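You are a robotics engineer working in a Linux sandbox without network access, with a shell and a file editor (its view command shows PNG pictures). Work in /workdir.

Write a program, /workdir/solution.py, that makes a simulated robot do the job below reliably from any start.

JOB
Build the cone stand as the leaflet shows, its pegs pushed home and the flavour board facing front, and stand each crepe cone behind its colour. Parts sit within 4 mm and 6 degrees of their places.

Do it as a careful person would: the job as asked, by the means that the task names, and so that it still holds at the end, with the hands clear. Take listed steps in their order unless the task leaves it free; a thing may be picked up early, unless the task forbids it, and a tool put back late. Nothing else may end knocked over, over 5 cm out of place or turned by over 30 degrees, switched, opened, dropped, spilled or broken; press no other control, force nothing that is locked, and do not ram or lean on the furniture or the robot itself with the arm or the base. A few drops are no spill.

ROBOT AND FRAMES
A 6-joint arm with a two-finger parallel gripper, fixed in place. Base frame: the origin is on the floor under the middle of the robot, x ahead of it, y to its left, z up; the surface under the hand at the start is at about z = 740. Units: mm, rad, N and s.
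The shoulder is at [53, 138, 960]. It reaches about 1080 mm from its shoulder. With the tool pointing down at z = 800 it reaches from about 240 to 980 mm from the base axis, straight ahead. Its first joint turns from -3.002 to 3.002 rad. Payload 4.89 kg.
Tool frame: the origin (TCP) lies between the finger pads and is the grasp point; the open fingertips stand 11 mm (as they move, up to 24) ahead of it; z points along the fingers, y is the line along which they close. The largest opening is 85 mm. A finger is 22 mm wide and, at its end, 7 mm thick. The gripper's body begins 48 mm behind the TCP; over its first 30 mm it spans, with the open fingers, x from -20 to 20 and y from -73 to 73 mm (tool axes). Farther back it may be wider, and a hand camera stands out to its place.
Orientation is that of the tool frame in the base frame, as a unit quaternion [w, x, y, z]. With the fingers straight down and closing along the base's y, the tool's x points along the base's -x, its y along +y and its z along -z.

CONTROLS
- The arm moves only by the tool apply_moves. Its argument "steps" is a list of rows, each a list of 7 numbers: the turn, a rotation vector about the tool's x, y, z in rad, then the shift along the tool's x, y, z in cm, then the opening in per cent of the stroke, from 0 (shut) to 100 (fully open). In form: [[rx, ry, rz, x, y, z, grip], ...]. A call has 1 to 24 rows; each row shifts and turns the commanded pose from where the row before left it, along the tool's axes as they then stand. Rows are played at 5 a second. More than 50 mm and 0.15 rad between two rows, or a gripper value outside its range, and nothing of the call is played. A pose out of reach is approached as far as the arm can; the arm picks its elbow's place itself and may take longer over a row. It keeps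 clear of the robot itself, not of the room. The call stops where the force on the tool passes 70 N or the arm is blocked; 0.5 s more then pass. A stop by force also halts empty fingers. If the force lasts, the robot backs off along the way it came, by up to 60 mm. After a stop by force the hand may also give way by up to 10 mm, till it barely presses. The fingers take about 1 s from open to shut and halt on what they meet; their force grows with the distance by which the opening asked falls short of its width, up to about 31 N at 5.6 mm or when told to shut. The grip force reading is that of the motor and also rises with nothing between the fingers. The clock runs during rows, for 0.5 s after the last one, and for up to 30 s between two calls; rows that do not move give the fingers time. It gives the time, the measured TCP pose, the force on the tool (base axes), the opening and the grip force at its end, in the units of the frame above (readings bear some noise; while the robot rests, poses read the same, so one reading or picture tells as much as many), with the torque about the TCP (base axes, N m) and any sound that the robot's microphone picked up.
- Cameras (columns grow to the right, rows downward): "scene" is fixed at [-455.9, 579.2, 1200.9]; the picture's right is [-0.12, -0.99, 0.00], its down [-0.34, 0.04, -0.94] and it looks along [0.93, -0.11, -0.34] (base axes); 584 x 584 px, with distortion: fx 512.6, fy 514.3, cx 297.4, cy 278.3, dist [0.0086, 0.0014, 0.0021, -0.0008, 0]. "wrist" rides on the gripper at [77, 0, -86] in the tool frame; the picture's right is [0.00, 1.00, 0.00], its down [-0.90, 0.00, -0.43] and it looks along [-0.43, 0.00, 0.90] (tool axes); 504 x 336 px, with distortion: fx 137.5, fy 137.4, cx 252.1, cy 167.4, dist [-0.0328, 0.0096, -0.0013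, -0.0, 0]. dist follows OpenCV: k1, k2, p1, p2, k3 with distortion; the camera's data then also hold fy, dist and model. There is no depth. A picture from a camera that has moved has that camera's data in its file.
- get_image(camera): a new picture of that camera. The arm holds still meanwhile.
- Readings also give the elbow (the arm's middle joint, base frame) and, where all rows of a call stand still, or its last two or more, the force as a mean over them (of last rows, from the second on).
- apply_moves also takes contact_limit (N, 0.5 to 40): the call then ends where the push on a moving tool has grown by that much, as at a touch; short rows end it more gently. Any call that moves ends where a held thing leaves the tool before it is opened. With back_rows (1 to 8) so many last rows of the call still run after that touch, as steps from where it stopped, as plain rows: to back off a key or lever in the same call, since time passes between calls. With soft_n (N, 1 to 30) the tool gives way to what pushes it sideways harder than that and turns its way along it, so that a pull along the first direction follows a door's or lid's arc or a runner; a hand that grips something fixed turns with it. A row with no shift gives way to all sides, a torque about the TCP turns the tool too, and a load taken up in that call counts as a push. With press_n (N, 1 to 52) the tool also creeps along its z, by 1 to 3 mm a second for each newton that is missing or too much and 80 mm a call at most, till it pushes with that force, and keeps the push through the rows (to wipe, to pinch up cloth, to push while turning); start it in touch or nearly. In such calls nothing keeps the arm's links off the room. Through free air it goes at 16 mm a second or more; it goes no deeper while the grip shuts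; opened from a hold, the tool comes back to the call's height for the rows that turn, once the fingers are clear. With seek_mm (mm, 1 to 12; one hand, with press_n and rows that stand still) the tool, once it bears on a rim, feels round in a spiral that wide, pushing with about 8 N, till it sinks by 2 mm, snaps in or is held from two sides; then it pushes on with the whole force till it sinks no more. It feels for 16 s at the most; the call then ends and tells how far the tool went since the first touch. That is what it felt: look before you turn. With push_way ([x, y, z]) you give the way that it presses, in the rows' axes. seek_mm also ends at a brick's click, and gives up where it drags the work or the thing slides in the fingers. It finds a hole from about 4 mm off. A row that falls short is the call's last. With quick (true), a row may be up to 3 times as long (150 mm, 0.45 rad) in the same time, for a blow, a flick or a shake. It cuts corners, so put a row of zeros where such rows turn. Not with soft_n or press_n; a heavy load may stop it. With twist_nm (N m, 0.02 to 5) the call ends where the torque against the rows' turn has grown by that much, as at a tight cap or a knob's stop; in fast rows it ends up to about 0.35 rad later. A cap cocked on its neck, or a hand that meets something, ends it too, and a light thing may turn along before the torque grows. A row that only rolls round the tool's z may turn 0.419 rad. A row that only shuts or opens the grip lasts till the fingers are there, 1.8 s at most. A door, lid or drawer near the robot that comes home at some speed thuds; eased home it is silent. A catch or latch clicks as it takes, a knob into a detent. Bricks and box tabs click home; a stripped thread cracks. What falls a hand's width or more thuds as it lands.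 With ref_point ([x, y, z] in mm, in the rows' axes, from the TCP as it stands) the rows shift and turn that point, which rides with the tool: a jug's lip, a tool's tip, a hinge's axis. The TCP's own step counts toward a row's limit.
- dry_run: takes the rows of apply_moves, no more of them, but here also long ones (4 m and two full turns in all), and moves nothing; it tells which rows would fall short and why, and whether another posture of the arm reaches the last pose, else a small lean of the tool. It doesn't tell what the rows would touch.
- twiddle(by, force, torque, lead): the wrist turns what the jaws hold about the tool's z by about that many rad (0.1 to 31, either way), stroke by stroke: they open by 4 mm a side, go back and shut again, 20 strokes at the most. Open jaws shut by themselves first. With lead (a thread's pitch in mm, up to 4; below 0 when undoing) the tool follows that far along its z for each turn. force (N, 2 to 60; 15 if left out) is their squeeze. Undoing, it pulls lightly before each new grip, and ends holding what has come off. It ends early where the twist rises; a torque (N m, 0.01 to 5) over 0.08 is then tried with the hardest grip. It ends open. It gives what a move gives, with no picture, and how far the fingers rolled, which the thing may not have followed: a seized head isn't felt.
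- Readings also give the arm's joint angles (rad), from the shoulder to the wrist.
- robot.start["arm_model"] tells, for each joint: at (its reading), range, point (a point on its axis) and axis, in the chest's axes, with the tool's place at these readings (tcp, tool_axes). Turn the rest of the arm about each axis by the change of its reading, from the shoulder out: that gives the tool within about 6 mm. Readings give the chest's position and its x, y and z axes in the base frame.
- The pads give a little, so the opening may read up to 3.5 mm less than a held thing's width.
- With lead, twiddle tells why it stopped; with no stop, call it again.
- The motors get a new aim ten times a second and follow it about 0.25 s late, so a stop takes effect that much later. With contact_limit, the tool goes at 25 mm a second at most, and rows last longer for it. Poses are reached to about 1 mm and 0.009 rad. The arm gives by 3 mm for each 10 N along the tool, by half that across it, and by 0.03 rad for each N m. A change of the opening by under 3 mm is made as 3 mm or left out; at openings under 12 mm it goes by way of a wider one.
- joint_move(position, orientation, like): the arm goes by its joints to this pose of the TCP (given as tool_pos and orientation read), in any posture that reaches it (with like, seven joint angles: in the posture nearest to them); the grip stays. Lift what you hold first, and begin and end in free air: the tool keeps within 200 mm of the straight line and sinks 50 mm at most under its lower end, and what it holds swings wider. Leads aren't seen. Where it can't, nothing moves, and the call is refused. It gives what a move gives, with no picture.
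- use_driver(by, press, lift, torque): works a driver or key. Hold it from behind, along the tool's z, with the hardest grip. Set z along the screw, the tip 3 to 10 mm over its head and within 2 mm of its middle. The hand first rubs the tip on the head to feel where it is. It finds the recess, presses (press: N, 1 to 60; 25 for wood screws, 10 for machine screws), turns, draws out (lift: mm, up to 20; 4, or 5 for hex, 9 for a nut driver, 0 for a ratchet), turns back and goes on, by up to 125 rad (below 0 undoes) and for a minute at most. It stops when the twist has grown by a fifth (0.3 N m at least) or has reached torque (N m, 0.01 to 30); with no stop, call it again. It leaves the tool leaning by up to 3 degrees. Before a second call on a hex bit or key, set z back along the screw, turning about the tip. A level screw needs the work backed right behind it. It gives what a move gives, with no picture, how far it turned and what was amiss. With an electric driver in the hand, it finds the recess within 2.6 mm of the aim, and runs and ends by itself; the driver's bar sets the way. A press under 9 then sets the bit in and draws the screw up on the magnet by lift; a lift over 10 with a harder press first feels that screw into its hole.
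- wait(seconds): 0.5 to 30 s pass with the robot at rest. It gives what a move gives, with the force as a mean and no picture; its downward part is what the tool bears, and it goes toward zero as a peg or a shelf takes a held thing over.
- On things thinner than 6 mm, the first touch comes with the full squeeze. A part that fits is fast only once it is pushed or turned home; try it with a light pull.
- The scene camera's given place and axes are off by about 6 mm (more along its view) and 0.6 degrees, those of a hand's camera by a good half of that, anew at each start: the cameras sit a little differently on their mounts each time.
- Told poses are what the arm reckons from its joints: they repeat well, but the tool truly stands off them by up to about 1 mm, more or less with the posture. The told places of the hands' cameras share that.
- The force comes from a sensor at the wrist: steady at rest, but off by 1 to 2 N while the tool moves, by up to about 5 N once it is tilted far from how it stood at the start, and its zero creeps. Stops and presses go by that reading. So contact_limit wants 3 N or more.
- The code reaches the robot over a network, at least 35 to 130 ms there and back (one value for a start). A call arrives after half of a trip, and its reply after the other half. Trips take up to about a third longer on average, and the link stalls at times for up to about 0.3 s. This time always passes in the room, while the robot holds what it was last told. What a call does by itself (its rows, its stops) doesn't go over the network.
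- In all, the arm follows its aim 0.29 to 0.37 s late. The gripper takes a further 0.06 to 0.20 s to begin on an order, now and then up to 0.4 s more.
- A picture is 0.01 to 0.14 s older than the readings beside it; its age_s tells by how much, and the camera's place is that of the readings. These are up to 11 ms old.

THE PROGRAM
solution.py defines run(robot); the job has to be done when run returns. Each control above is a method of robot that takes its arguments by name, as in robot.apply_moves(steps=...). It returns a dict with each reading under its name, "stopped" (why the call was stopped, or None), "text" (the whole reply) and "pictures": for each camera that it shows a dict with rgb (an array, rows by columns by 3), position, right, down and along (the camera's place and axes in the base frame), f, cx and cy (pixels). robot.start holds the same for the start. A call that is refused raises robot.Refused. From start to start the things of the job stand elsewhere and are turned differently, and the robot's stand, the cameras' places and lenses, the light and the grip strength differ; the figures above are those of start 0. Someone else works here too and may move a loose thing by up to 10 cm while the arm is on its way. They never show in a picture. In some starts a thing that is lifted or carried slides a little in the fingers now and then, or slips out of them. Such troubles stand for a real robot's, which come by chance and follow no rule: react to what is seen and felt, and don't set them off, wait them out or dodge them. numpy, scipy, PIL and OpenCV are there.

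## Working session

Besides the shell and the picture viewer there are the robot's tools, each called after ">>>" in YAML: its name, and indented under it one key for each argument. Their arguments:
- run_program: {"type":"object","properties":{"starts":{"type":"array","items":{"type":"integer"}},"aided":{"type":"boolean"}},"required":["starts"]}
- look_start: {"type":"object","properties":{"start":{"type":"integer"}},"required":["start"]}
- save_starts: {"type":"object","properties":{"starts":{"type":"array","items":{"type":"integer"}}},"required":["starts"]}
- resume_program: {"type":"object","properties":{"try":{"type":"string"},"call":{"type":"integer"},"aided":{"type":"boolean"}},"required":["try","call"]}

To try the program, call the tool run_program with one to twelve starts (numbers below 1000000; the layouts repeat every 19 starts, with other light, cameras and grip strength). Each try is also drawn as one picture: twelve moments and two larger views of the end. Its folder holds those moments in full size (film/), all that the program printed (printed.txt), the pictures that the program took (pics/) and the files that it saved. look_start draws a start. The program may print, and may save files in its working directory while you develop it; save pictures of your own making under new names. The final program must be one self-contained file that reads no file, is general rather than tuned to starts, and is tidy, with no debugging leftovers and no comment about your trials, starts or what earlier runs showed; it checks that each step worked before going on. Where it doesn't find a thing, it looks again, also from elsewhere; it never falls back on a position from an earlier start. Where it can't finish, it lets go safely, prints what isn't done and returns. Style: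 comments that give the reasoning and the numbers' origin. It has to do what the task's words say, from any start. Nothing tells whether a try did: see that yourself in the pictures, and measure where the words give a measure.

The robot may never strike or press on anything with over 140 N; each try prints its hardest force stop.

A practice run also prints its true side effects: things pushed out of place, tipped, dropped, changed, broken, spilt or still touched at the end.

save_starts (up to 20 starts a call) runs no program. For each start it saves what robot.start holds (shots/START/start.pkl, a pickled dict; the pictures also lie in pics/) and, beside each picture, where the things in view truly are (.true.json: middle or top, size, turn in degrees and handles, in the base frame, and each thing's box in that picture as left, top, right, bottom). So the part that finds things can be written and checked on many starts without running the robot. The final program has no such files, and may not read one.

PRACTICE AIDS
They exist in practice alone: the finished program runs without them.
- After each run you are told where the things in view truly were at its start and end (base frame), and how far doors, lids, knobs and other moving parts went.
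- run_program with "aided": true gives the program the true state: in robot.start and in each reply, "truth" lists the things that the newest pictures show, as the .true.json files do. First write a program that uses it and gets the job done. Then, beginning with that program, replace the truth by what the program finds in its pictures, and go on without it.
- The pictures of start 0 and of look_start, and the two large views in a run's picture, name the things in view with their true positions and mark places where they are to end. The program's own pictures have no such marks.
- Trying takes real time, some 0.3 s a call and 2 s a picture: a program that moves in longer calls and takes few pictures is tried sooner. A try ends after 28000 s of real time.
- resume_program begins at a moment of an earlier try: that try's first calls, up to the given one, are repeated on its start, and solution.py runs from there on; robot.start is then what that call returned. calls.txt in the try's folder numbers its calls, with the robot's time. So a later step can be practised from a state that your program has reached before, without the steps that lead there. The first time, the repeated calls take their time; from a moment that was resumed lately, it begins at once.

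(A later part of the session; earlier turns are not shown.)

>>> run_program:
  starts: [1,5,6,8]
  aided: true

```text
start 1: the program ran to its end; ended at 192 s after 108 calls; force stops 0; side effects: none; picture: runs/013_start1/film.png
truly, at the start (base frame, mm): stand plinth middle [620.0, 494.0, 753.0], turned -45.0 degrees; stand cheek middle [433.0, 675.0, 825.0], turned -23.0 degrees; stand cheek middle [485.0, 653.0, 825.0], turned -23.0 degrees; cone shelf middle [423.0, 494.0, 746.0], turned -45.0 degrees; locking peg middle [132.0, 659.0, 748.0], turned -83.0 degrees; locking peg middle [743.0, 111.0, 748.0], turned -173.0 degrees; red crepe cone middle [878.0, 322.0, 814.0], turned -39.0 degrees; yellow crepe cone middle [888.0, 216.0, 814.0], turned -39.0 degrees; brown crepe cone middle [773.0, 309.0, 814.0], turned -39.0 degrees; cone shelf middle [623.0, 252.0, 746.0], turned -37.0 degrees; locking peg middle [223.0, 615.0, 748.0], turned 111.0 degrees; locking peg middle [835.0, 142.0, 748.0], turned -174.0 degrees; red crepe cone middle [936.0, 275.0, 814.0], turned -39.0 degrees; yellow crepe cone middle [831.0, 263.0, 814.0], turned -39.0 degrees; brown crepe cone middle [821.0, 368.0, 814.0], turned -39.0 degrees; flavour board middle [382.0, 827.0, 773.0], turned 23.0 degrees
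truly, at the end (base frame, mm): stand plinth middle [620.0, 493.0, 753.0], turned -45.0 degrees; stand cheek middle [547.0, 579.0, 829.0], turned -45.0 degrees; stand cheek middle [707.0, 421.0, 829.0], turned -45.0 degrees; cone shelf middle [422.0, 492.0, 746.0], turned -46.0 degrees; locking peg middle [132.0, 659.0, 748.0], turned -83.0 degrees; locking peg middle [743.0, 111.0, 748.0], turned -173.0 degrees; red crepe cone middle [878.0, 322.0, 814.0], turned -39.0 degrees; yellow crepe cone middle [888.0, 216.0, 814.0], turned -39.0 degrees; brown crepe cone middle [773.0, 309.0, 814.0], turned -39.0 degrees; cone shelf middle [623.0, 252.0, 746.0], turned -37.0 degrees; locking peg middle [223.0, 615.0, 748.0], turned 111.0 degrees; locking peg middle [835.0, 142.0, 748.0], turned -174.0 degrees; red crepe cone middle [936.0, 275.0, 814.0], turned -39.0 degrees; yellow crepe cone middle [831.0, 263.0, 814.0], turned -39.0 degrees; brown crepe cone middle [821.0, 368.0, 814.0], turned -39.0 degrees; flavour board middle [382.0, 827.0, 773.0], turned 23.0 degrees
-0.02 -0.23] [ 0.    -0.001 -0.   ] [-37.667  -0.166 110.579]
   stand 0.98 [ 0.06  0.74 -0.93] [0.    0.    0.003]
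  #15 t=105   held 0.75 0 [-0.01  0.05 -0.04] [-0.     0.001  0.   ] [-37.548  -0.084 110.586]
   stand 0.98 [-0.39 -0.11  0.07] [ 0.     0.    -0.002]
   centred [-0.822  0.34   0.216] [-0.002  0.002  0.002]
   poke True -11.9 -0.02 [ 0.2  0.4 -1.3] [ 0.   -0.03  0.01]
   wall [-0.484 -0.292 17.579] [ 0.101  0.002 -0.002] [ 0.3  2.5 -1. ] [0.19 0.07 0.04]
   poke True -2.3 -0.21 [0.8 3.5 0.9] [ 0.11 -0.19 -0.07]
   in [-0.179 -1.173 11.363] [0.009 0.001 0.001]
   poke False -8.9 0.04 [-1.7  0.8  0.4] [-0.12 -0.07  0.01]
   after [-0.214 -1.805  1.967] [-0.004  0.     0.001] [-1.7  0.8  0.4] [ 0.18 -0.19 -0.02]
  #16 t=128   stand 0.94 [ 0.3  -0.51  0.5 ] [ 0.     0.    -0.005]
   placed 0.91 [-0.38  0.54  2.24] [ 0.014 -0.01   0.011]

== point 1 cheek call 65
   plan cheek 0.0
  #17 t=134   spot cheek [0.86 0.86] [0.5 2.2 0. ]
  #18 t=136   spot cheek [0.96 0.23] [-0.3  0.2  0. ]
   gripped 8.9 34.8 [-1.2  0.7 -0.6]
   lifted 8.9 [-0.6  0.  -1.8]
  #19 t=145   held 0.84 0 [-0.77 -0.18 -0.65] [-0.    -0.013 -0.   ] [-38.449  -0.164 109.57 ]
  #20 t=150   held 0.88 2 [ 0.11 -0.05 -0.34] [ 0.001 -0.036 -0.   ] [-41.797  -0.254 107.792]
   stand 0.9 [-0.07 -0.13  0.69] [ 0.     0.    -0.001]
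  #21 t=152   held 0.9 0 [0.26 0.14 0.2 ] [-0.     0.039  0.   ] [-37.734  -0.082 109.558]
   stand 0.83 [ 0.14  0.08 -0.22] [0.    0.    0.001]
   centred [0.617 0.078 0.023] [-0.003 -0.     0.003]
   poke True -11.3 0.01 [-1.2  1.5 -1. ] [0.01 0.03 0.02]
   wall [-0.408 -0.562 18.142] [ 0.099  0.002 -0.002] [-0.9  3.7 -1.2] [ 0.15 -0.01  0.02]
   poke True -3.9 -0.21 [-0.9  3.2 -0.4] [ 0.11 -0.18  0.19]
   in [-0.169 -1.388 10.302] [ 0.006 -0.003  0.002]
   poke False -8.8 0.13 [-1.   0.6  0.4] [-0.07  0.11 -0.18]
   after [-0.153 -1.669  1.24 ] [-0.001 -0.004  0.004] [-1.   0.6  0.4] [ 0.19 -0.08  0.03]
  #22 t=175   stand 0.85 [-0.1  -0.32 -0.34] [0.    0.    0.003]
   placed 0.81 [0.3  0.28 1.32] [ 0.009  0.005 -0.004]

== point 2 shelf call 96
   plan shelf 4.0
  #23 t=182   spot shelf [0.89 0.89] [0.5 0.4 0. ]
  #24 t=184   spot shelf [0.85 0.85] [-0.6  0.2  0. ]
   gripped 56.1 34.2 [-0.8  0.7  0. ]
   lifted 56.1 [-1.1  0.6 -2.2]
  #25 t=190   held 0.81 0 [-1.36 -0.33  0.16] [ 0.     0.002 -0.002] [18.565 -0.384 21.906]
Not done: a move was cut short (stopped in row 4: the held thing left the tool; the commanded pose is now the measured one)
cpu 41

start 5: the program ran to its end; ended at 282 s after 167 calls; force stops 0; side effects: none; picture: runs/013_start5/film.png
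truly, at the start (base frame, mm): stand plinth middle [525.0, 525.0, 753.0], turned -54.0 degrees; stand cheek middle [317.0, 700.0, 825.0], turned -44.0 degrees; stand cheek middle [358.0, 661.0, 825.0], turned -44.0 degrees; cone shelf middle [273.0, 468.0, 746.0], turned -45.0 degrees; locking peg middle [157.0, 741.0, 748.0], turned 16.0 degrees; locking peg middle [665.0, 212.0, 748.0], turned -70.0 degrees; red crepe cone middle [776.0, 358.0, 814.0], turned -30.0 degrees; yellow crepe cone middle [802.0, 255.0, 814.0], turned -30.0 degrees; brown crepe cone middle [674.0, 329.0, 814.0], turned -30.0 degrees; cone shelf middle [530.0, 245.0, 746.0], turned -43.0 degrees; locking peg middle [132.0, 672.0, 748.0], turned 147.0 degrees; locking peg middle [757.0, 120.0, 748.0], turned 105.0 degrees; red crepe cone middle [840.0, 320.0, 814.0], turned -30.0 degrees; yellow crepe cone middle [738.0, 292.0, 814.0], turned -30.0 degrees; brown crepe cone middle [712.0, 395.0, 814.0], turned -30.0 degrees; flavour board middle [311.0, 813.0, 773.0], turned 55.0 degrees
truly, at the end (base frame, mm): stand plinth middle [525.0, 525.0, 753.0], turned -54.0 degrees; stand cheek middle [467.0, 622.0, 829.0], turned -54.0 degrees; stand cheek middle [601.0, 442.0, 838.0], turned -54.0 degrees; cone shelf middle [272.0, 467.0, 746.0], turned -44.0 degrees; locking peg middle [157.0, 741.0, 748.0], turned 16.0 degrees; locking peg middle [665.0, 212.0, 748.0], turned -70.0 degrees; red crepe cone middle [776.0, 358.0, 814.0], turned -30.0 degrees; yellow crepe cone middle [802.0, 255.0, 814.0], turned -30.0 degrees; brown crepe cone middle [674.0, 329.0, 814.0], turned -30.0 degrees; cone shelf middle [530.0, 245.0, 746.0], turned -43.0 degrees; locking peg middle [132.0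, 672.0, 748.0], turned 147.0 degrees; locking peg middle [757.0, 120.0, 748.0], turned 105.0 degrees; red crepe cone middle [840.0, 320.0, 814.0], turned -30.0 degrees; yellow crepe cone middle [738.0, 292.0, 814.0], turned -30.0 degrees; brown crepe cone middle [712.0, 395.0, 814.0], turned -30.0 degrees; flavour board middle [311.0, 813.0, 773.0], turned 55.0 degrees
0.12  1.08] [-0.    -0.012  0.   ] [-13.018  -0.156 115.546]
   stand 0.93 [-0.11  0.33 -0.26] [0.    0.    0.001]
  #25 t=191   held 0.58 3 [-1.17 -0.13  4.84] [ 0.     0.048 -0.   ] [ -9.181  -0.315 120.892]
   stand 0.9 [-0.   -0.21  0.23] [ 0.     0.    -0.001]
  #26 t=193   held 0.6 0 [ 0.15  0.07 -0.03] [-0.     0.016  0.   ] [ -7.284  -0.234 120.992]
   stand 0.86 [ 0.18 -0.33  0.1 ] [ 0.     0.    -0.001]
   centred [ 0.149 -0.345  0.014] [-0.     0.    -0.001]
   poke True -12.1 0.09 [-1.5  1.5 -1. ] [-0.1   0.04  0.02]
   wall [-1.388 -1.385 17.276] [ 0.098 -0.001 -0.001] [ 0.6  0.8 -1.9] [-0.32 -0.37 -0.13]
   poke False 0.5 0.03 [-1.5  1.8 -2. ] [ 0.11  0.12 -0.01]
   in [-1.528 -1.12  14.604] [ 0.036 -0.    -0.001]
   poke False -8.3 -0.18 [-0.6  1.2 -0.4] [ 0.11 -0.14  0.07]
   after [-1.179  0.306  5.813] [0.026 0.001 0.001] [-0.6  1.2 -0.4] [-0.1  -0.39 -0.07]
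  #27 t=217   stand 0.75 [-0.12  0.02 -0.62] [0.    0.    0.001]
   placed 0.41 [-1.69  2.92 -0.73] [0.018 0.018 0.017]

== point 1 cheek call 126
   plan cheek 0.0
  #28 t=223   spot cheek [0.75] [0.5 1.4 0. ]
  #29 t=225   spot cheek [0.67] [0.  0.5 0. ]
   gripped 8.7 33.9 [-0.2  1.  -0.5]
   lifted 8.7 [ 0.6  0.7 -1.6]
  #30 t=234   held 0.8 2 [ 0.51 -0.48 -1.37] [ 0.    -0.037 -0.   ] [-40.462  -0.469 108.981]
  #31 t=240   held 0.75 0 [0.22 0.05 0.13] [0.    0.005 0.   ] [-39.786  -0.428 109.304]
   stand 0.57 [-0.24  1.48 -0.1 ] [ 0.     0.    -0.008]
  #32 t=243   held 0.81 0 [ 0.47 -0.17 -0.54] [ 0.     0.019 -0.   ] [-37.415  -0.606 109.519]
   stand 0.54 [0.01 0.3  0.22] [0.    0.    0.007]
   centred [ 0.234 -0.702 -0.229] [-0.003  0.002 -0.001]
   poke True -11.6 0.02 [ 0.5  1.1 -0.7] [-0.04  0.    0.02]
   wall [ 0.258 -1.189 17.689] [ 0.098 -0.004  0.001] [-0.3  1.3 -1.4] [-0.08  0.03 -0.02]
   poke True -3.4 -0.17 [ 1.7  1.1 -0.4] [ 0.16 -0.09  0.04]
   in [-0.447 -1.492 10.417] [ 0.004 -0.001  0.   ]
   poke False -8.3 0.22 [0.5 1.3 0.7] [-0.22  0.11  0.  ]
   after [-0.498 -1.138  2.091] [0.004 0.004 0.   ] [0.5 1.3 0.7] [-0.14  0.05  0.02]
  #33 t=266   stand 0.62 [ 0.88 -0.21  1.26] [0.    0.    0.006]
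   placed 0.76 [-0.47  0.58  0.23] [ 0.006  0.007 -0.007]

== point 2 shelf call 157
   plan shelf 0.0
  #34 t=274   spot shelf [0.92 0.92] [ 0.9 -1.1  0. ]
  #35 t=276   spot shelf [0.86] [0.4 0.2 0. ]
   gripped 56.0 33.7 [0.3 0.5 0.4]
Not done: a move was cut short (stopped in row 3: the held thing left the tool; the commanded pose is now the measured one)
cpu 43

start 6: the program ran to its end; ended at 393 s after 228 calls; force stops 0; side effects: none; picture: runs/013_start6/film.png
truly, at the start (base frame, mm): stand plinth middle [468.0, 443.0, 753.0], turned -32.0 degrees; stand cheek middle [219.0, 607.0, 825.0], turned -42.0 degrees; stand cheek middle [261.0, 570.0, 825.0], turned -42.0 degrees; cone shelf middle [211.0, 420.0, 746.0], turned -43.0 degrees; locking peg middle [9.0, 591.0, 748.0], turned -36.0 degrees; locking peg middle [576.0, 170.0, 748.0], turned 114.0 degrees; red crepe cone middle [737.0, 280.0, 814.0], turned -45.0 degrees; yellow crepe cone middle [735.0, 174.0, 814.0], turned -45.0 degrees; brown crepe cone middle [631.0, 279.0, 814.0], turned -45.0 degrees; cone shelf middle [448.0, 188.0, 746.0], turned -49.0 degrees; locking peg middle [119.0, 605.0, 748.0], turned -139.0 degrees; locking peg middle [644.0, 102.0, 748.0], turned -70.0 degrees; red crepe cone middle [789.0, 227.0, 814.0], turned -45.0 degrees; yellow crepe cone middle [683.0, 227.0, 814.0], turned -45.0 degrees; brown crepe cone middle [685.0, 333.0, 814.0], turned -45.0 degrees; flavour board middle [244.0, 767.0, 773.0], turned 50.0 degrees
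truly, at the end (base frame, mm): stand plinth middle [468.0, 443.0, 753.0], turned -32.0 degrees; stand cheek middle [378.0, 510.0, 829.0], turned -32.0 degrees; stand cheek middle [568.0, 392.0, 829.0], turned -32.0 degrees; cone shelf middle [493.0, 482.0, 886.0], turned 148.0 degrees; locking peg middle [9.0, 591.0, 748.0], turned -36.0 degrees; locking peg middle [499.0, 168.0, 748.0], turned 119.0 degrees; red crepe cone middle [737.0, 280.0, 814.0], turned -45.0 degrees; yellow crepe cone middle [735.0, 174.0, 814.0], turned -45.0 degrees; brown crepe cone middle [631.0, 279.0, 814.0], turned -45.0 degrees; cone shelf middle [454.0, 420.0, 846.0], turned 148.0 degrees; locking peg middle [119.0, 605.0, 748.0], turned -139.0 degrees; locking peg middle [644.0, 102.0, 748.0], turned -70.0 degrees; red crepe cone middle [789.0, 227.0, 814.0], turned -45.0 degrees; yellow crepe cone middle [683.0, 227.0, 814.0], turned -45.0 degrees; brown crepe cone middle [685.0, 333.0, 814.0], turned -45.0 degrees; flavour board middle [244.0, 767.0, 773.0], turned 50.0 degrees
 -0.07 -0.07] [-0.005  0.003 -0.001]
probe -74 False [  0.052 -73.894  72.862] 7.3 [-0.3 -0.3  0.8]
probe -76 False [  0.236 -75.903  72.062] 7.3 [ 0.  -0.5  0.8]
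probe -78 False [ -0.277 -77.74   70.862] 7.3 [ 0.  -0.6  0.7]
probe -80 False [  0.17  -80.175  69.562] 7.3 [-0.3  0.2  0.8]
probe -82 False [  0.169 -81.774  68.862] 7.3 [-0.1 -0.4  0.8]
probe -85 False [  0.34  -84.473  67.162] 7.3 [-0.8 -0.7  0.9]
probe -88 False [ -0.262 -88.018  66.162] 7.3 [-0.7 -0.5  0.9]
probe -91 False [  0.166 -91.374  62.562] 7.3 [-0.3 -0.3  0.7]
probe -95 False [  0.354 -94.344  57.462] 7.3 [-0.4 -0.7  0.3]

== point 4 peg call 194
   plan peg 11.6
  #35 t=351   spot peg [0.82 0.82 0.52 0.65] [-0.5  0.1  0. ]
  #36 t=353   spot peg [0.19 0.1 ] [-0.8 -0.5  0. ]
   gripped 0.0 27.2 [-0.1 -0.3  0.6]
   lifted 0.0 [-0.1 -0.7  0. ]
  #37 t=359   held 0.0 0 [0. 0. 0.] [-0.  0. -0.] [-15.439   0.     26.471]
  #38 t=370   held 0.0 0 [0.25 0.   0.15] [-0.  0. -0.] [-15.184   0.     26.629]
   stand 0.62 [ 0.17 -1.69 -0.31] [0.    0.    0.005]
  #39 t=372   held 0.0 0 [-0.12 -0.   -0.07] [ 0. -0.  0.] [-15.301  -0.     26.556]
   stand 0.62 [-0.75  0.5  -0.31] [0. 0. 0.]
   before [24.955 -0.578  0.603] [-0.005 -0.004 -0.001] [ 0.2 -0.7  0.2]
   at 15 [14.812 -0.679  0.716] [-0.001  0.003 -0.001] [ 0.483 -0.408  0.4  ] [0.11 0.07 0.02] None []
   at 10 [9.594 0.003 0.416] [-0.001  0.003 -0.001] [ 0.279 -0.65   0.4  ] [0.12 0.   0.  ] None []
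   at 6 [ 5.839 -0.18   0.916] [-0.001  0.003 -0.001] [ 0.156 -0.256  0.1  ] [0.06 0.03 0.  ] None []
   at 4 [3.554 0.3   1.216] [-0.001  0.003 -0.001] [-0.014 -0.36   0.3  ] [ 0.07 -0.01  0.  ] None []
   at 2 [ 2.118 -0.225  0.816] [-0.001  0.003 -0.001] [ 0.279 -0.65   0.3  ] [0.11 0.02 0.01] None []
   at 1 [0.929 0.388 0.899] [ 0.002 -0.004 -0.001] [ 0.123 -0.394  0.1  ] [0.08 0.01 0.01] None []
   at 0 [0.142 0.142 1.099] [ 0.002 -0.004 -0.001] [ 0.175 -0.479  0.3  ] [0.1  0.01 0.01] None []
   at -1 [-1.109  0.081  0.799] [ 0.002 -0.004 -0.001] [ 0.431 -0.323  0.1  ] [0.09 0.03 0.  ] None []
   at -2 [-2.116 -0.582  0.916] [-0.001  0.003 -0.001] [ 0.208 -0.341  0.   ] [ 0.09 -0.02  0.01] None []
   at -3 [-3.357  0.3    1.216] [-0.001  0.003 -0.001] [ 0.313 -0.512  0.4  ] [0.07 0.03 0.03] None []
  #40 t=388   held 0.0 0 [-0.36 -0.   -0.22] [ 0.    -0.001  0.   ] [-15.669  -0.     26.327]
  #41 t=393   stand 0.77 [1.29 0.4  0.1 ] [ 0.     0.    -0.004]
   placed 0.54 [ 1.21 -3.23  5.08] [ 0.009 -0.002 -0.013]
Not done: end
cpu 46

start 8: the program ran to its end; ended at 399 s after 245 calls; force stops 0; side effects: none; picture: runs/013_start8/film.png
truly, at the start (base frame, mm): stand plinth middle [497.0, 416.0, 753.0], turned -51.0 degrees; stand cheek middle [291.0, 609.0, 825.0], turned -43.0 degrees; stand cheek middle [332.0, 571.0, 825.0], turned -43.0 degrees; cone shelf middle [240.0, 361.0, 746.0], turned -54.0 degrees; locking peg middle [96.0, 553.0, 748.0], turned 121.0 degrees; locking peg middle [631.0, -5.0, 748.0], turned -49.0 degrees; red crepe cone middle [700.0, 226.0, 814.0], turned -46.0 degrees; yellow crepe cone middle [697.0, 120.0, 814.0], turned -46.0 degrees; brown crepe cone middle [594.0, 226.0, 814.0], turned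 -46.0 degrees; cone shelf middle [482.0, 132.0, 746.0], turned -40.0 degrees; locking peg middle [123.0, 643.0, 748.0], turned 108.0 degrees; locking peg middle [691.0, 11.0, 748.0], turned -36.0 degrees; red crepe cone middle [752.0, 173.0, 814.0], turned -46.0 degrees; yellow crepe cone middle [646.0, 173.0, 814.0], turned -46.0 degrees; brown crepe cone middle [649.0, 279.0, 814.0], turned -46.0 degrees; flavour board middle [276.0, 710.0, 773.0], turned 47.0 degrees
truly, at the end (base frame, mm): stand plinth middle [491.0, 426.0, 753.0], turned -52.0 degrees; stand cheek middle [430.0, 520.0, 829.0], turned -52.0 degrees; stand cheek middle [568.0, 344.0, 829.0], turned -52.0 degrees; cone shelf middle [470.0, 410.0, 846.0], turned 128.0 degrees; locking peg middle [96.0, 553.0, 748.0], turned 121.0 degrees; locking peg middle [548.0, 311.0, 860.0], turned -50.0 degrees; red crepe cone middle [700.0, 226.0, 814.0], turned -46.0 degrees; yellow crepe cone middle [697.0, 120.0, 814.0], turned -46.0 degrees; brown crepe cone middle [594.0, 226.0, 814.0], turned -46.0 degrees; cone shelf middle [529.0, 455.0, 886.0], turned 128.0 degrees; locking peg middle [123.0, 643.0, 748.0], turned 108.0 degrees; red crepe cone middle [752.0, 173.0, 814.0], turned -46.0 degrees; yellow crepe cone middle [646.0, 173.0, 814.0], turned -46.0 degrees; brown crepe cone middle [649.0, 279.0, 814.0], turned -46.0 degrees; flavour board middle [276.0, 710.0, 773.0], turned 47.0 degrees; cone holder middle [673.0, 199.0, 780.0], turned -46.0 degrees

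probe -80 False [  0.486 -80.557  71.433] 8.6 [ 0.3 -0.7 -0.4]
probe -82 False [ -0.576 -81.864  70.032] 8.6 [ 0.1 -0.2  0. ]
probe -85 False [  0.102 -84.159  68.832] 8.6 [ 0.1 -0.2  0.8]
probe -88 False [  0.62  -88.08   67.732] 8.6 [ 0.4 -0.3  0. ]
probe -91 False [ -0.137 -90.941  64.532] 8.6 [-0.1 -0.2 -0.3]
probe -95 False [ -0.078 -94.858  58.832] 8.6 [-0.2 -0.5  0. ]

== point 4 peg call 210
   plan peg 11.6
  #37 t=360   spot peg [0.87 0.87 0.61 0.4 ] [-0.1 -1.2  0. ]
  #38 t=362   spot peg [0.83 0.83 0.75 0.28] [0.2 0.  0. ]
   gripped 16.0 30.7 [ 0.2 -0.2 -0.4]
   lifted 16.0 [ 0.4  0.3 -1.2]
  #39 t=367   held 0.76 0 [-0.6   0.23 -0.65] [ 0.    -0.012  0.   ] [14.469  0.233 25.594]
  #40 t=373   held 0.89 2 [ 1.14  0.   -1.52] [-0.    -0.054  0.   ] [14.842  0.239 24.843]
   stand 0.88 [0.33 1.16 0.78] [0.    0.    0.001]
  #41 t=375   held 0.78 3 [-2.2  -0.47  2.79] [-0.    -0.011 -0.   ] [12.502 -0.236 27.789]
   stand 0.76 [ 0.   -0.25 -0.42] [0.    0.    0.001]
  #42 t=377   held 0.72 0 [ 0.51  0.3  -0.77] [ 0.    -0.005  0.   ] [12.936  0.065 27.087]
   stand 0.78 [-0.15  0.06  0.12] [ 0.     0.    -0.001]
   before [25.552  0.043  0.946] [-0.003 -0.004 -0.003] [-0.4  0.  -0.2]
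   at 15 [15.058  0.334  0.626] [-0.001  0.002  0.001] [ 1.442 -1.4   -0.6  ] [-0.06  0.04  0.06] None []
   at 10 [12.225 -0.177  0.531] [ 0.    -0.005 -0.001] [ 5.751 -1.118 -2.7  ] [-0.2  -0.14  0.06] None []
   at 6 [7.92  0.115 0.692] [-0.001 -0.007 -0.003] [ 6.035 -1.726 -3.5  ] [-0.22 -0.16  0.05] None []
   at 4 [5.843 0.037 0.765] [-0.    -0.009 -0.003] [ 6.532 -1.1   -1.8  ] [-0.34 -0.15  0.05] None []
   at 2 [ 3.135 -0.26   0.659] [-0.    -0.003  0.006] [ 6.392 -1.116 -1.1  ] [-0.33 -0.24  0.04] None []
   at 1 [ 0.589 -0.215  0.786] [-0.001 -0.001  0.006] [ 5.54  -2.993 -0.8  ] [-0.2  -0.09  0.09] None []
   at 0 [ 0.354 -0.224  0.859] [-0.    -0.003  0.006] [ 5.892 -1.102 -1.3  ] [-0.19 -0.14  0.04] None []
   at -1 [-0.364 -0.164  0.759] [-0.    -0.003  0.006] [ 7.223 -2.159 -1.4  ] [-0.2  -0.14  0.06] None []
   at -2 [-2.082  0.3    1.085] [ 0.003 -0.001  0.001] [ 6.456 -1.678 -1.   ] [-0.22 -0.14  0.03] None []
   at -3 [-3.214  0.155  0.926] [-0.001  0.002  0.001] [ 6.678 -2.364 -1.   ] [-0.23 -0.16  0.05] None []
  #43 t=394   held 0.89 8 [-2.33 -0.17  9.43] [ 0.    -0.052 -0.   ] [ 9.796 -0.105 37.179]
  #44 t=399   stand 0.67 [-3.08  1.23  0.15] [ 0.     0.    -0.014]
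   placed 0.79 [2.05 0.64 0.44] [-0.014  0.003  0.013]
Not done: end
cpu 48
```

```bash
cd /workdir; ls runs | tail -4
```

```text
013_start1
013_start5
013_start6
013_start8
```

```bash
cd /workdir; ls; cat build.sh; wc -l src/*.py dev/*.py; cat src/a_geometry.py
```

```text
build.sh
dev
pics
runs
shots
solution.py
src
start0
v
#!/bin/sh
# build.sh [dev files...]: concatenates the sources into solution.py
cd /workdir && cat src/*.py "$@" > solution.py && python3 -m py_compile solution.py && rm -rf __pycache__ && wc -l solution.py
   313 src/a_geometry.py
   364 src/b_vision.py
   146 src/c_arm.py
   429 src/d_job.py
   100 dev/ba.py
    35 dev/base.py
    64 dev/ex1.py
    83 dev/ex2.py
    52 dev/ex3.py
    37 dev/ex4.py
    29 dev/ex5.py
    61 dev/hook.py
    35 dev/lib.py
    64 dev/m1.py
    27 dev/m2.py
    15 dev/m3.py
    28 dev/m4.py
    11 dev/rect.py
     5 dev/res.py
     2 dev/show.py
     2 dev/state.py
    21 dev/t1.py
    16 dev/t2.py
     7 dev/zoom.py
  1946 total
"""Builds the cone stand in the leaflet's order and fills it with the crepe cones.

Every part is found by its colours in the hand camera and then measured by fitting the edges
of its shape. Each part is measured again just before it is gripped, in the fingers, and
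after it is let go. All places of the stand are reckoned from the plinth, whose board groove
marks the front. Units: mm, rad, N. Poses are 4 x 4 matrices.
"""
import itertools

import cv2
import numpy as np
from scipy.ndimage import gaussian_filter1d
from scipy.spatial.transform import Rotation

UP = np.array([0., 0., 1.])


class Trouble(Exception):
    """A step has gone wrong in a way that calls for another attempt, or for stopping."""


# ------------------------------------------------------------------------------------ poses

def pose(place=(0, 0, 0), turn=(0, 0, 0)):
    """The pose with this origin and this rotation vector."""
    m = np.eye(4)
    m[:3, :3] = Rotation.from_rotvec(np.array(turn, float)).as_matrix()
    m[:3, 3] = place
    return m


def level(place, yaw=0.):
    return pose(place, (0, 0, yaw))


def inv(m):
    return np.linalg.inv(m)


def put(m, points):
    return np.asarray(points, float) @ m[:3, :3].T + m[:3, 3]


def shifted(m, by):
    """The pose moved along the base's axes."""
    return pose(by) @ m


def turn_of(m):
    return Rotation.from_matrix(m[:3, :3]).as_rotvec()


def yaw_of(m):
    return np.arctan2(m[1, 0], m[0, 0])


def lean_of(m):
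    return np.arccos(np.clip(m[2, 2], -1, 1))


def wrap(angle):
    return (angle + np.pi) % (2 * np.pi) - np.pi


def heading(yaw):
    return np.array([np.cos(yaw), np.sin(yaw), 0.])


def norm(v, axis=None):
    return np.linalg.norm(v, axis=axis)


def blend(poses):
    """The mean of poses that lie close together."""
    return pose(np.mean([m[:3, 3] for m in poses], 0),
                Rotation.from_matrix([m[:3, :3] for m in poses]).mean().as_rotvec())


# ----------------------------------------------------------------------------------- shapes

def oblong(x, y, length, width, cut=0.):
    """The outline of a rectangle round (x, y), with its corners cut off if asked."""
    a, b = length / 2, width / 2
    if cut:
        half = [(a - cut, -b), (a, cut - b), (a, b - cut), (a - cut, b)]
    else:
        half = [(a, -b), (a, b)]
    return np.vstack([half, -np.array(half)]) + (x, y)


def circle(x, y, radius, n=24):
    t = np.arange(n) * 2 * np.pi / n
    return np.c_[x + radius * np.cos(t), y + radius * np.sin(t)]


def spread(length, step):
    """Fractions along an edge, about a step apart and clear of its rounded ends."""
    n = max(1, int((length - 2) / step))
    return .5 + (np.arange(n) - (n - 1) / 2) * step / length


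# Stands an outline drawn in (y, z) upright, with its thickness along x.
UPRIGHT = np.array([[0., 0, 1, 0], [1, 0, 0, 0], [0, 1, 0, 0], [0, 0, 0, 1]])


class Prism:
    """An outline with holes, drawn out from one height to another."""
    CELLS = 4  # per mm, in the raster that tells what is solid

    def __init__(self, loops, low, high, frame=np.eye(4), top_only=False):
        self.loops = [np.array(loop, float) for loop in loops]
        self.frame, self.top_only = frame, top_only
        self.low = np.r_[self.loops[0].min(0), low]
        self.high = np.r_[self.loops[0].max(0), high]
        size = np.ceil((self.high - self.low)[:2] * self.CELLS).astype(int) + 2
        self.raster = np.zeros(size[::-1], np.uint8)
        for i, loop in enumerate(self.loops):
            corners = np.round((loop - self.low[:2]) * self.CELLS).astype(np.int32)
            cv2.fillPoly(self.raster, [corners], int(i == 0))

    def hides(self, points, eye):
        """Which of the points lie behind the prism as seen from the eye."""
        back = inv(self.frame)
        start = put(back, points)
        ray = put(back, eye) - start
        ray[abs(ray) < 1e-9] = 1e-9
        t0, t1 = (self.low - start) / ray, (self.high - start) / ray
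        enter = np.maximum(np.minimum(t0, t1).max(1), 0)
        leave = np.minimum(np.maximum(t0, t1).min(1), 1)
        hit = enter < leave
        t = enter[hit, None] + (leave - enter)[hit, None] * np.linspace(.01, .99, 24)
        at = start[hit, None, :2] + t[..., None] * ray[hit, None, :2] - self.low[:2]
        cell = np.round(at * self.CELLS).astype(int)
        hit[hit] = self.raster[cell[..., 1], cell[..., 0]].any(1)
        return hit

    def edges(self, step):
        """Points on the edges, each with the edge's direction and a way out of the solid."""
        rows = []
        low, high = self.low[2], self.high[2]
        for k, loop in enumerate(self.loops):
            side = np.roll(loop, -1, 0) - loop
            length = norm(side, 1)
            along = side / length[:, None]
            sense = np.sign(np.sum(loop[:, 0] * side[:, 1] - loop[:, 1] * side[:, 0]))
            out = (-sense if k else sense) * np.c_[along[:, 1], -along[:, 0]]
            for i, corner in enumerate(loop):
                for z, up in ((high, 1),) if self.top_only else ((high, 1), (low, -1)):
                    if length[i] > 2.5:
                        rows += [[*(corner + f * side[i]), z, *along[i], 0, *out[i], up]
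                                 for f in spread(length[i], step)]
                # Short edges get their points closer, as they alone fix a plate seen edge-on.
                if k == 0 and not self.top_only and out[i] @ out[i - 1] < .8:
                    rows += [[*corner, low + f * (high - low), 0, 0, 1, *(out[i] + out[i - 1]), 0]
                             for f in spread(high - low, min(step, (high - low) / 12))]
        rows = np.array(rows).reshape(-1, 3, 3) @ self.frame[:3, :3].T
        rows[:, 0] += self.frame[:3, 3]
        return rows

    def face(self):
        """Points 4 mm apart on the upper end face."""
        cells = np.argwhere(self.raster[::4 * self.CELLS, ::4 * self.CELLS])[:, ::-1]
        return put(self.frame, np.c_[4 * cells + self.low[:2], np.full(len(cells), self.high[2])])


class Shape:
    """A part made of prisms. Its origin is the middle of its underside."""

    def __init__(self, *prisms, step=3.):
        self.prisms = prisms
        if step:
            self.rows = np.vstack([p.edges(step) for p in prisms])
            self.skin = np.vstack([self.rows[:, 0]] + [p.face() for p in prisms])

    def edges(self, eye):
        return self.rows

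    def hides(self, points, eye):
        return np.any([p.hides(points, eye) for p in self.prisms], 0)


class ConeShape:
    """A crepe cone, with its origin at its tip. Its outline depends on where the eye is."""
    RIM, RIM_RADIUS, SLEEVE, TOP = 128., 25.2, 103., 139.

    def __init__(self):
        self.skin = np.vstack([self.ring(z, 36, 0)[:, 0] for z in np.arange(self.RIM, 0, -8)]
                              + [np.c_[circle(0, 0, r), np.full(24, z)]
                                 for r, z in ((19, self.RIM + 6), (8, self.TOP))])

    def radius(self, z):
        return np.interp(z, [0, self.SLEEVE, self.SLEEVE + 1, self.RIM],
                         [2.8, 21.8, 21.4, self.RIM_RADIUS])

    def ring(self, z, n, up):
        out = np.c_[circle(0, 0, 1, n), np.zeros(n)]
        return np.stack([out * self.radius(z) + z * UP, np.cross(UP, out), out + up * UP], 1)

    def edges(self, eye):
        rows = [self.ring(self.RIM, 48, 1), self.ring(self.SLEEVE, 36, 0)]
        slope = .184
        z = np.arange(4, self.RIM - 4, 3.)
        # The line of sight grazes the flank where the flank's normal is square to it.
        grazing = (self.radius(0) + slope * eye[2]) / max(norm(eye[:2]), 1e-6)
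        if abs(grazing) < .9:
            for side in (-1, 1):
                out = heading(np.arctan2(eye[1], eye[0]) + side * np.arccos(grazing))
                at = self.radius(z)[:, None] * out + z[:, None] * UP
                rows.append(np.stack(np.broadcast_arrays(at, UP + slope * out, 2 * out), 1))
        return np.vstack(rows)

    def hides(self, points, eye):
        ray = eye - points
        ray /= norm(ray, 1)[:, None]
        nearest = -(points[:, :2] * ray[:, :2]).sum(1) / ((ray[:, :2] ** 2).sum(1) + 1e-9)
        at_rim = (self.RIM - 1 - points[:, 2]) / np.where(abs(ray[:, 2]) < 1e-6, 1e-6, ray[:, 2])
        t = np.c_[at_rim, nearest[:, None] + np.linspace(-30, 30, 13)].clip(1, None)
        at = points[:, None] + t[..., None] * ray[:, None]
        inside = (at[..., 2] > 0) & (at[..., 2] < self.RIM)
        return (inside & (norm(at[..., :2], 2) < self.radius(at[..., 2]) - .3)).any(1)


# The kit's measures, from close pictures of its parts. In the plinth's frame x runs to the
# right and y to the back, as seen from the stand's front.
PLINTH_TOP = 26.
GROOVE_DEPTH = 18.
CHEEK_X, CHEEK_Y, BOARD_Y = 112., 10., -76.
TENON_Y, TENON_HEIGHT = 37., 30.
SHOULDERS = (92., 132.)  # front and back, over the cheek's foot
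SHELF_THICK = 12.
HOLE_PITCH = 68.
PEG_HEAD = (2.5, 18.5)  # its span along the peg's x; the shank points to -x
BOARD_HEIGHT = 58.


def cheek_outline():
    """The stepped outline of a cheek and the two peg holes in its tenons."""
    outline, holes = [(-70, 0), (70, 0)], []
    for y, z in ((TENON_Y, SHOULDERS[1]), (-TENON_Y, SHOULDERS[0])):
        top = z + TENON_HEIGHT
        outline += [(69.7 if y > 0 else 0, z), (y + 12.9, z), (y + 12.9, top - 3.2),
                    (y + 9.7, top), (y - 9.7, top), (y - 12.9, top - 3.2), (y - 12.9, z),
                    (0 if y > 0 else -69.7, z)]
        holes.append(oblong(y, z + 16.7, 11.5, 11.2))
    return [outline] + holes


PLINTH = Shape(Prism([oblong(0, 0, 280, 180), oblong(0, BOARD_Y, 180.9, 8.6)]
                     + [oblong(x, CHEEK_Y, 9.1, 139.9) for x in (-CHEEK_X, CHEEK_X)],
                     0, PLINTH_TOP, top_only=True), step=4.)
CHEEK = Shape(Prism(cheek_outline(), -4.3, 4.3, UPRIGHT), step=5.)
SHELF = Shape(Prism([oblong(0, 0, 290, 55.9, 3)]
                    + [oblong(x, 0, 10.2, 27.4) for x in (-CHEEK_X, CHEEK_X)]
                    + [circle(x, 0, 18.2) for x in (-HOLE_PITCH, 0, HOLE_PITCH)],
                    0, SHELF_THICK))
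PEG = Shape(Prism([oblong(10.6, 0, 15, 15.8)], 0, 16),
            Prism([[(3.1, -4.3), (3.1, 4.3), (-11.2, 4.3), (-18, 2.6), (-18, -2.6), (-11.2, -4.3)]],
                  0, 7.6), step=1.5)
BOARD = Shape(Prism([oblong(0, 0, 180, 8)], 0, BOARD_HEIGHT))
RACK = Shape(Prism([oblong(0, 0, 96, 160)], 0, 20))
CONE = ConeShape()


def tip_reach(opening):
    """How far the fingertips stand ahead of the TCP: they swing on links of 57.5 mm, which
    gives the stated 11 mm when open and 24 mm when shut."""
    return np.sqrt(57.5 ** 2 - (opening / 2 - 5.7) ** 2) - 33


def hand_shape(opening):
    """The gripper in the tool's frame, grown by about 2 mm, to mask it in pictures."""
    half, tip = opening / 2, tip_reach(opening)
    prisms = [Prism([[(-45, -150), (45, -150), (45, -80), (22, -52), (-22, -52), (-45, -80)]],
                    -23, 23, UPRIGHT)]
    for side in (-1, 1):
        pad = [(half + 1, tip + 2), (half + 16, tip + 2), (half + 16, tip - 40),
               (half + 1, tip - 40)]
        links = [(half - 1, tip - 36), (half + 35, tip - 43), (75, -90), (0, -90), (3, -75)]
        prisms += [Prism([np.array(pad) * (side, 1)], -13, 13, UPRIGHT),
                   Prism([np.array(links) * (side, 1)], -21, 21, UPRIGHT)]
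    return Shape(*prisms, step=None)


def hand_gap(points, opening):
    """The least distance of points, given in the tool's frame, from the hand. The hand is a
    set of boxes: x from, x to, |y| from, |y| to, z from, z to."""
    half, tip = opening / 2, tip_reach(opening)
    boxes = np.array([(-11, 11, half, half + 8, tip - 6, tip),  # fingertip
                      (-11.5, 11.5, half, half + 14, tip - 38, tip - 6),  # finger
                      (-18, 18, half, half + 32, tip - 55, tip - 38),  # its links
                      (-18, 18, 0, min(half + 45, 73), tip - 70, tip - 55),
                      (-20, 20, 0, 73, -103, tip - 70),
                      (-40, 40, 0, 40, -250, -103),  # body
                      (-58, -20, 0, 20, -122, -80),  # box on its back
                      (40, 104, 0, 16, -130, -84)])  # camera
    at = np.c_[points[:, 0], abs(points[:, 1]), points[:, 2]][:, None]
    beyond = np.maximum(boxes[:, ::2] - at, at - boxes[:, 1::2])
    return (norm(beyond.clip(0), 2) + beyond.max(2).clip(None, 0)).min(initial=99)


class Thing:
    """A part with the pose at which it was last seen, and how deep it stands in a holder."""

    def __init__(self, name, shape, at, sunk=0.):
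        self.name, self.shape, self.at, self.sunk = name, shape, at, sunk
        self.colour = None

    @property
    def place(self):
        return self.at[:3, 3]

    def copy(self, at=None):
        return Thing(self.name, self.shape, self.at if at is None else at, self.sunk)
```

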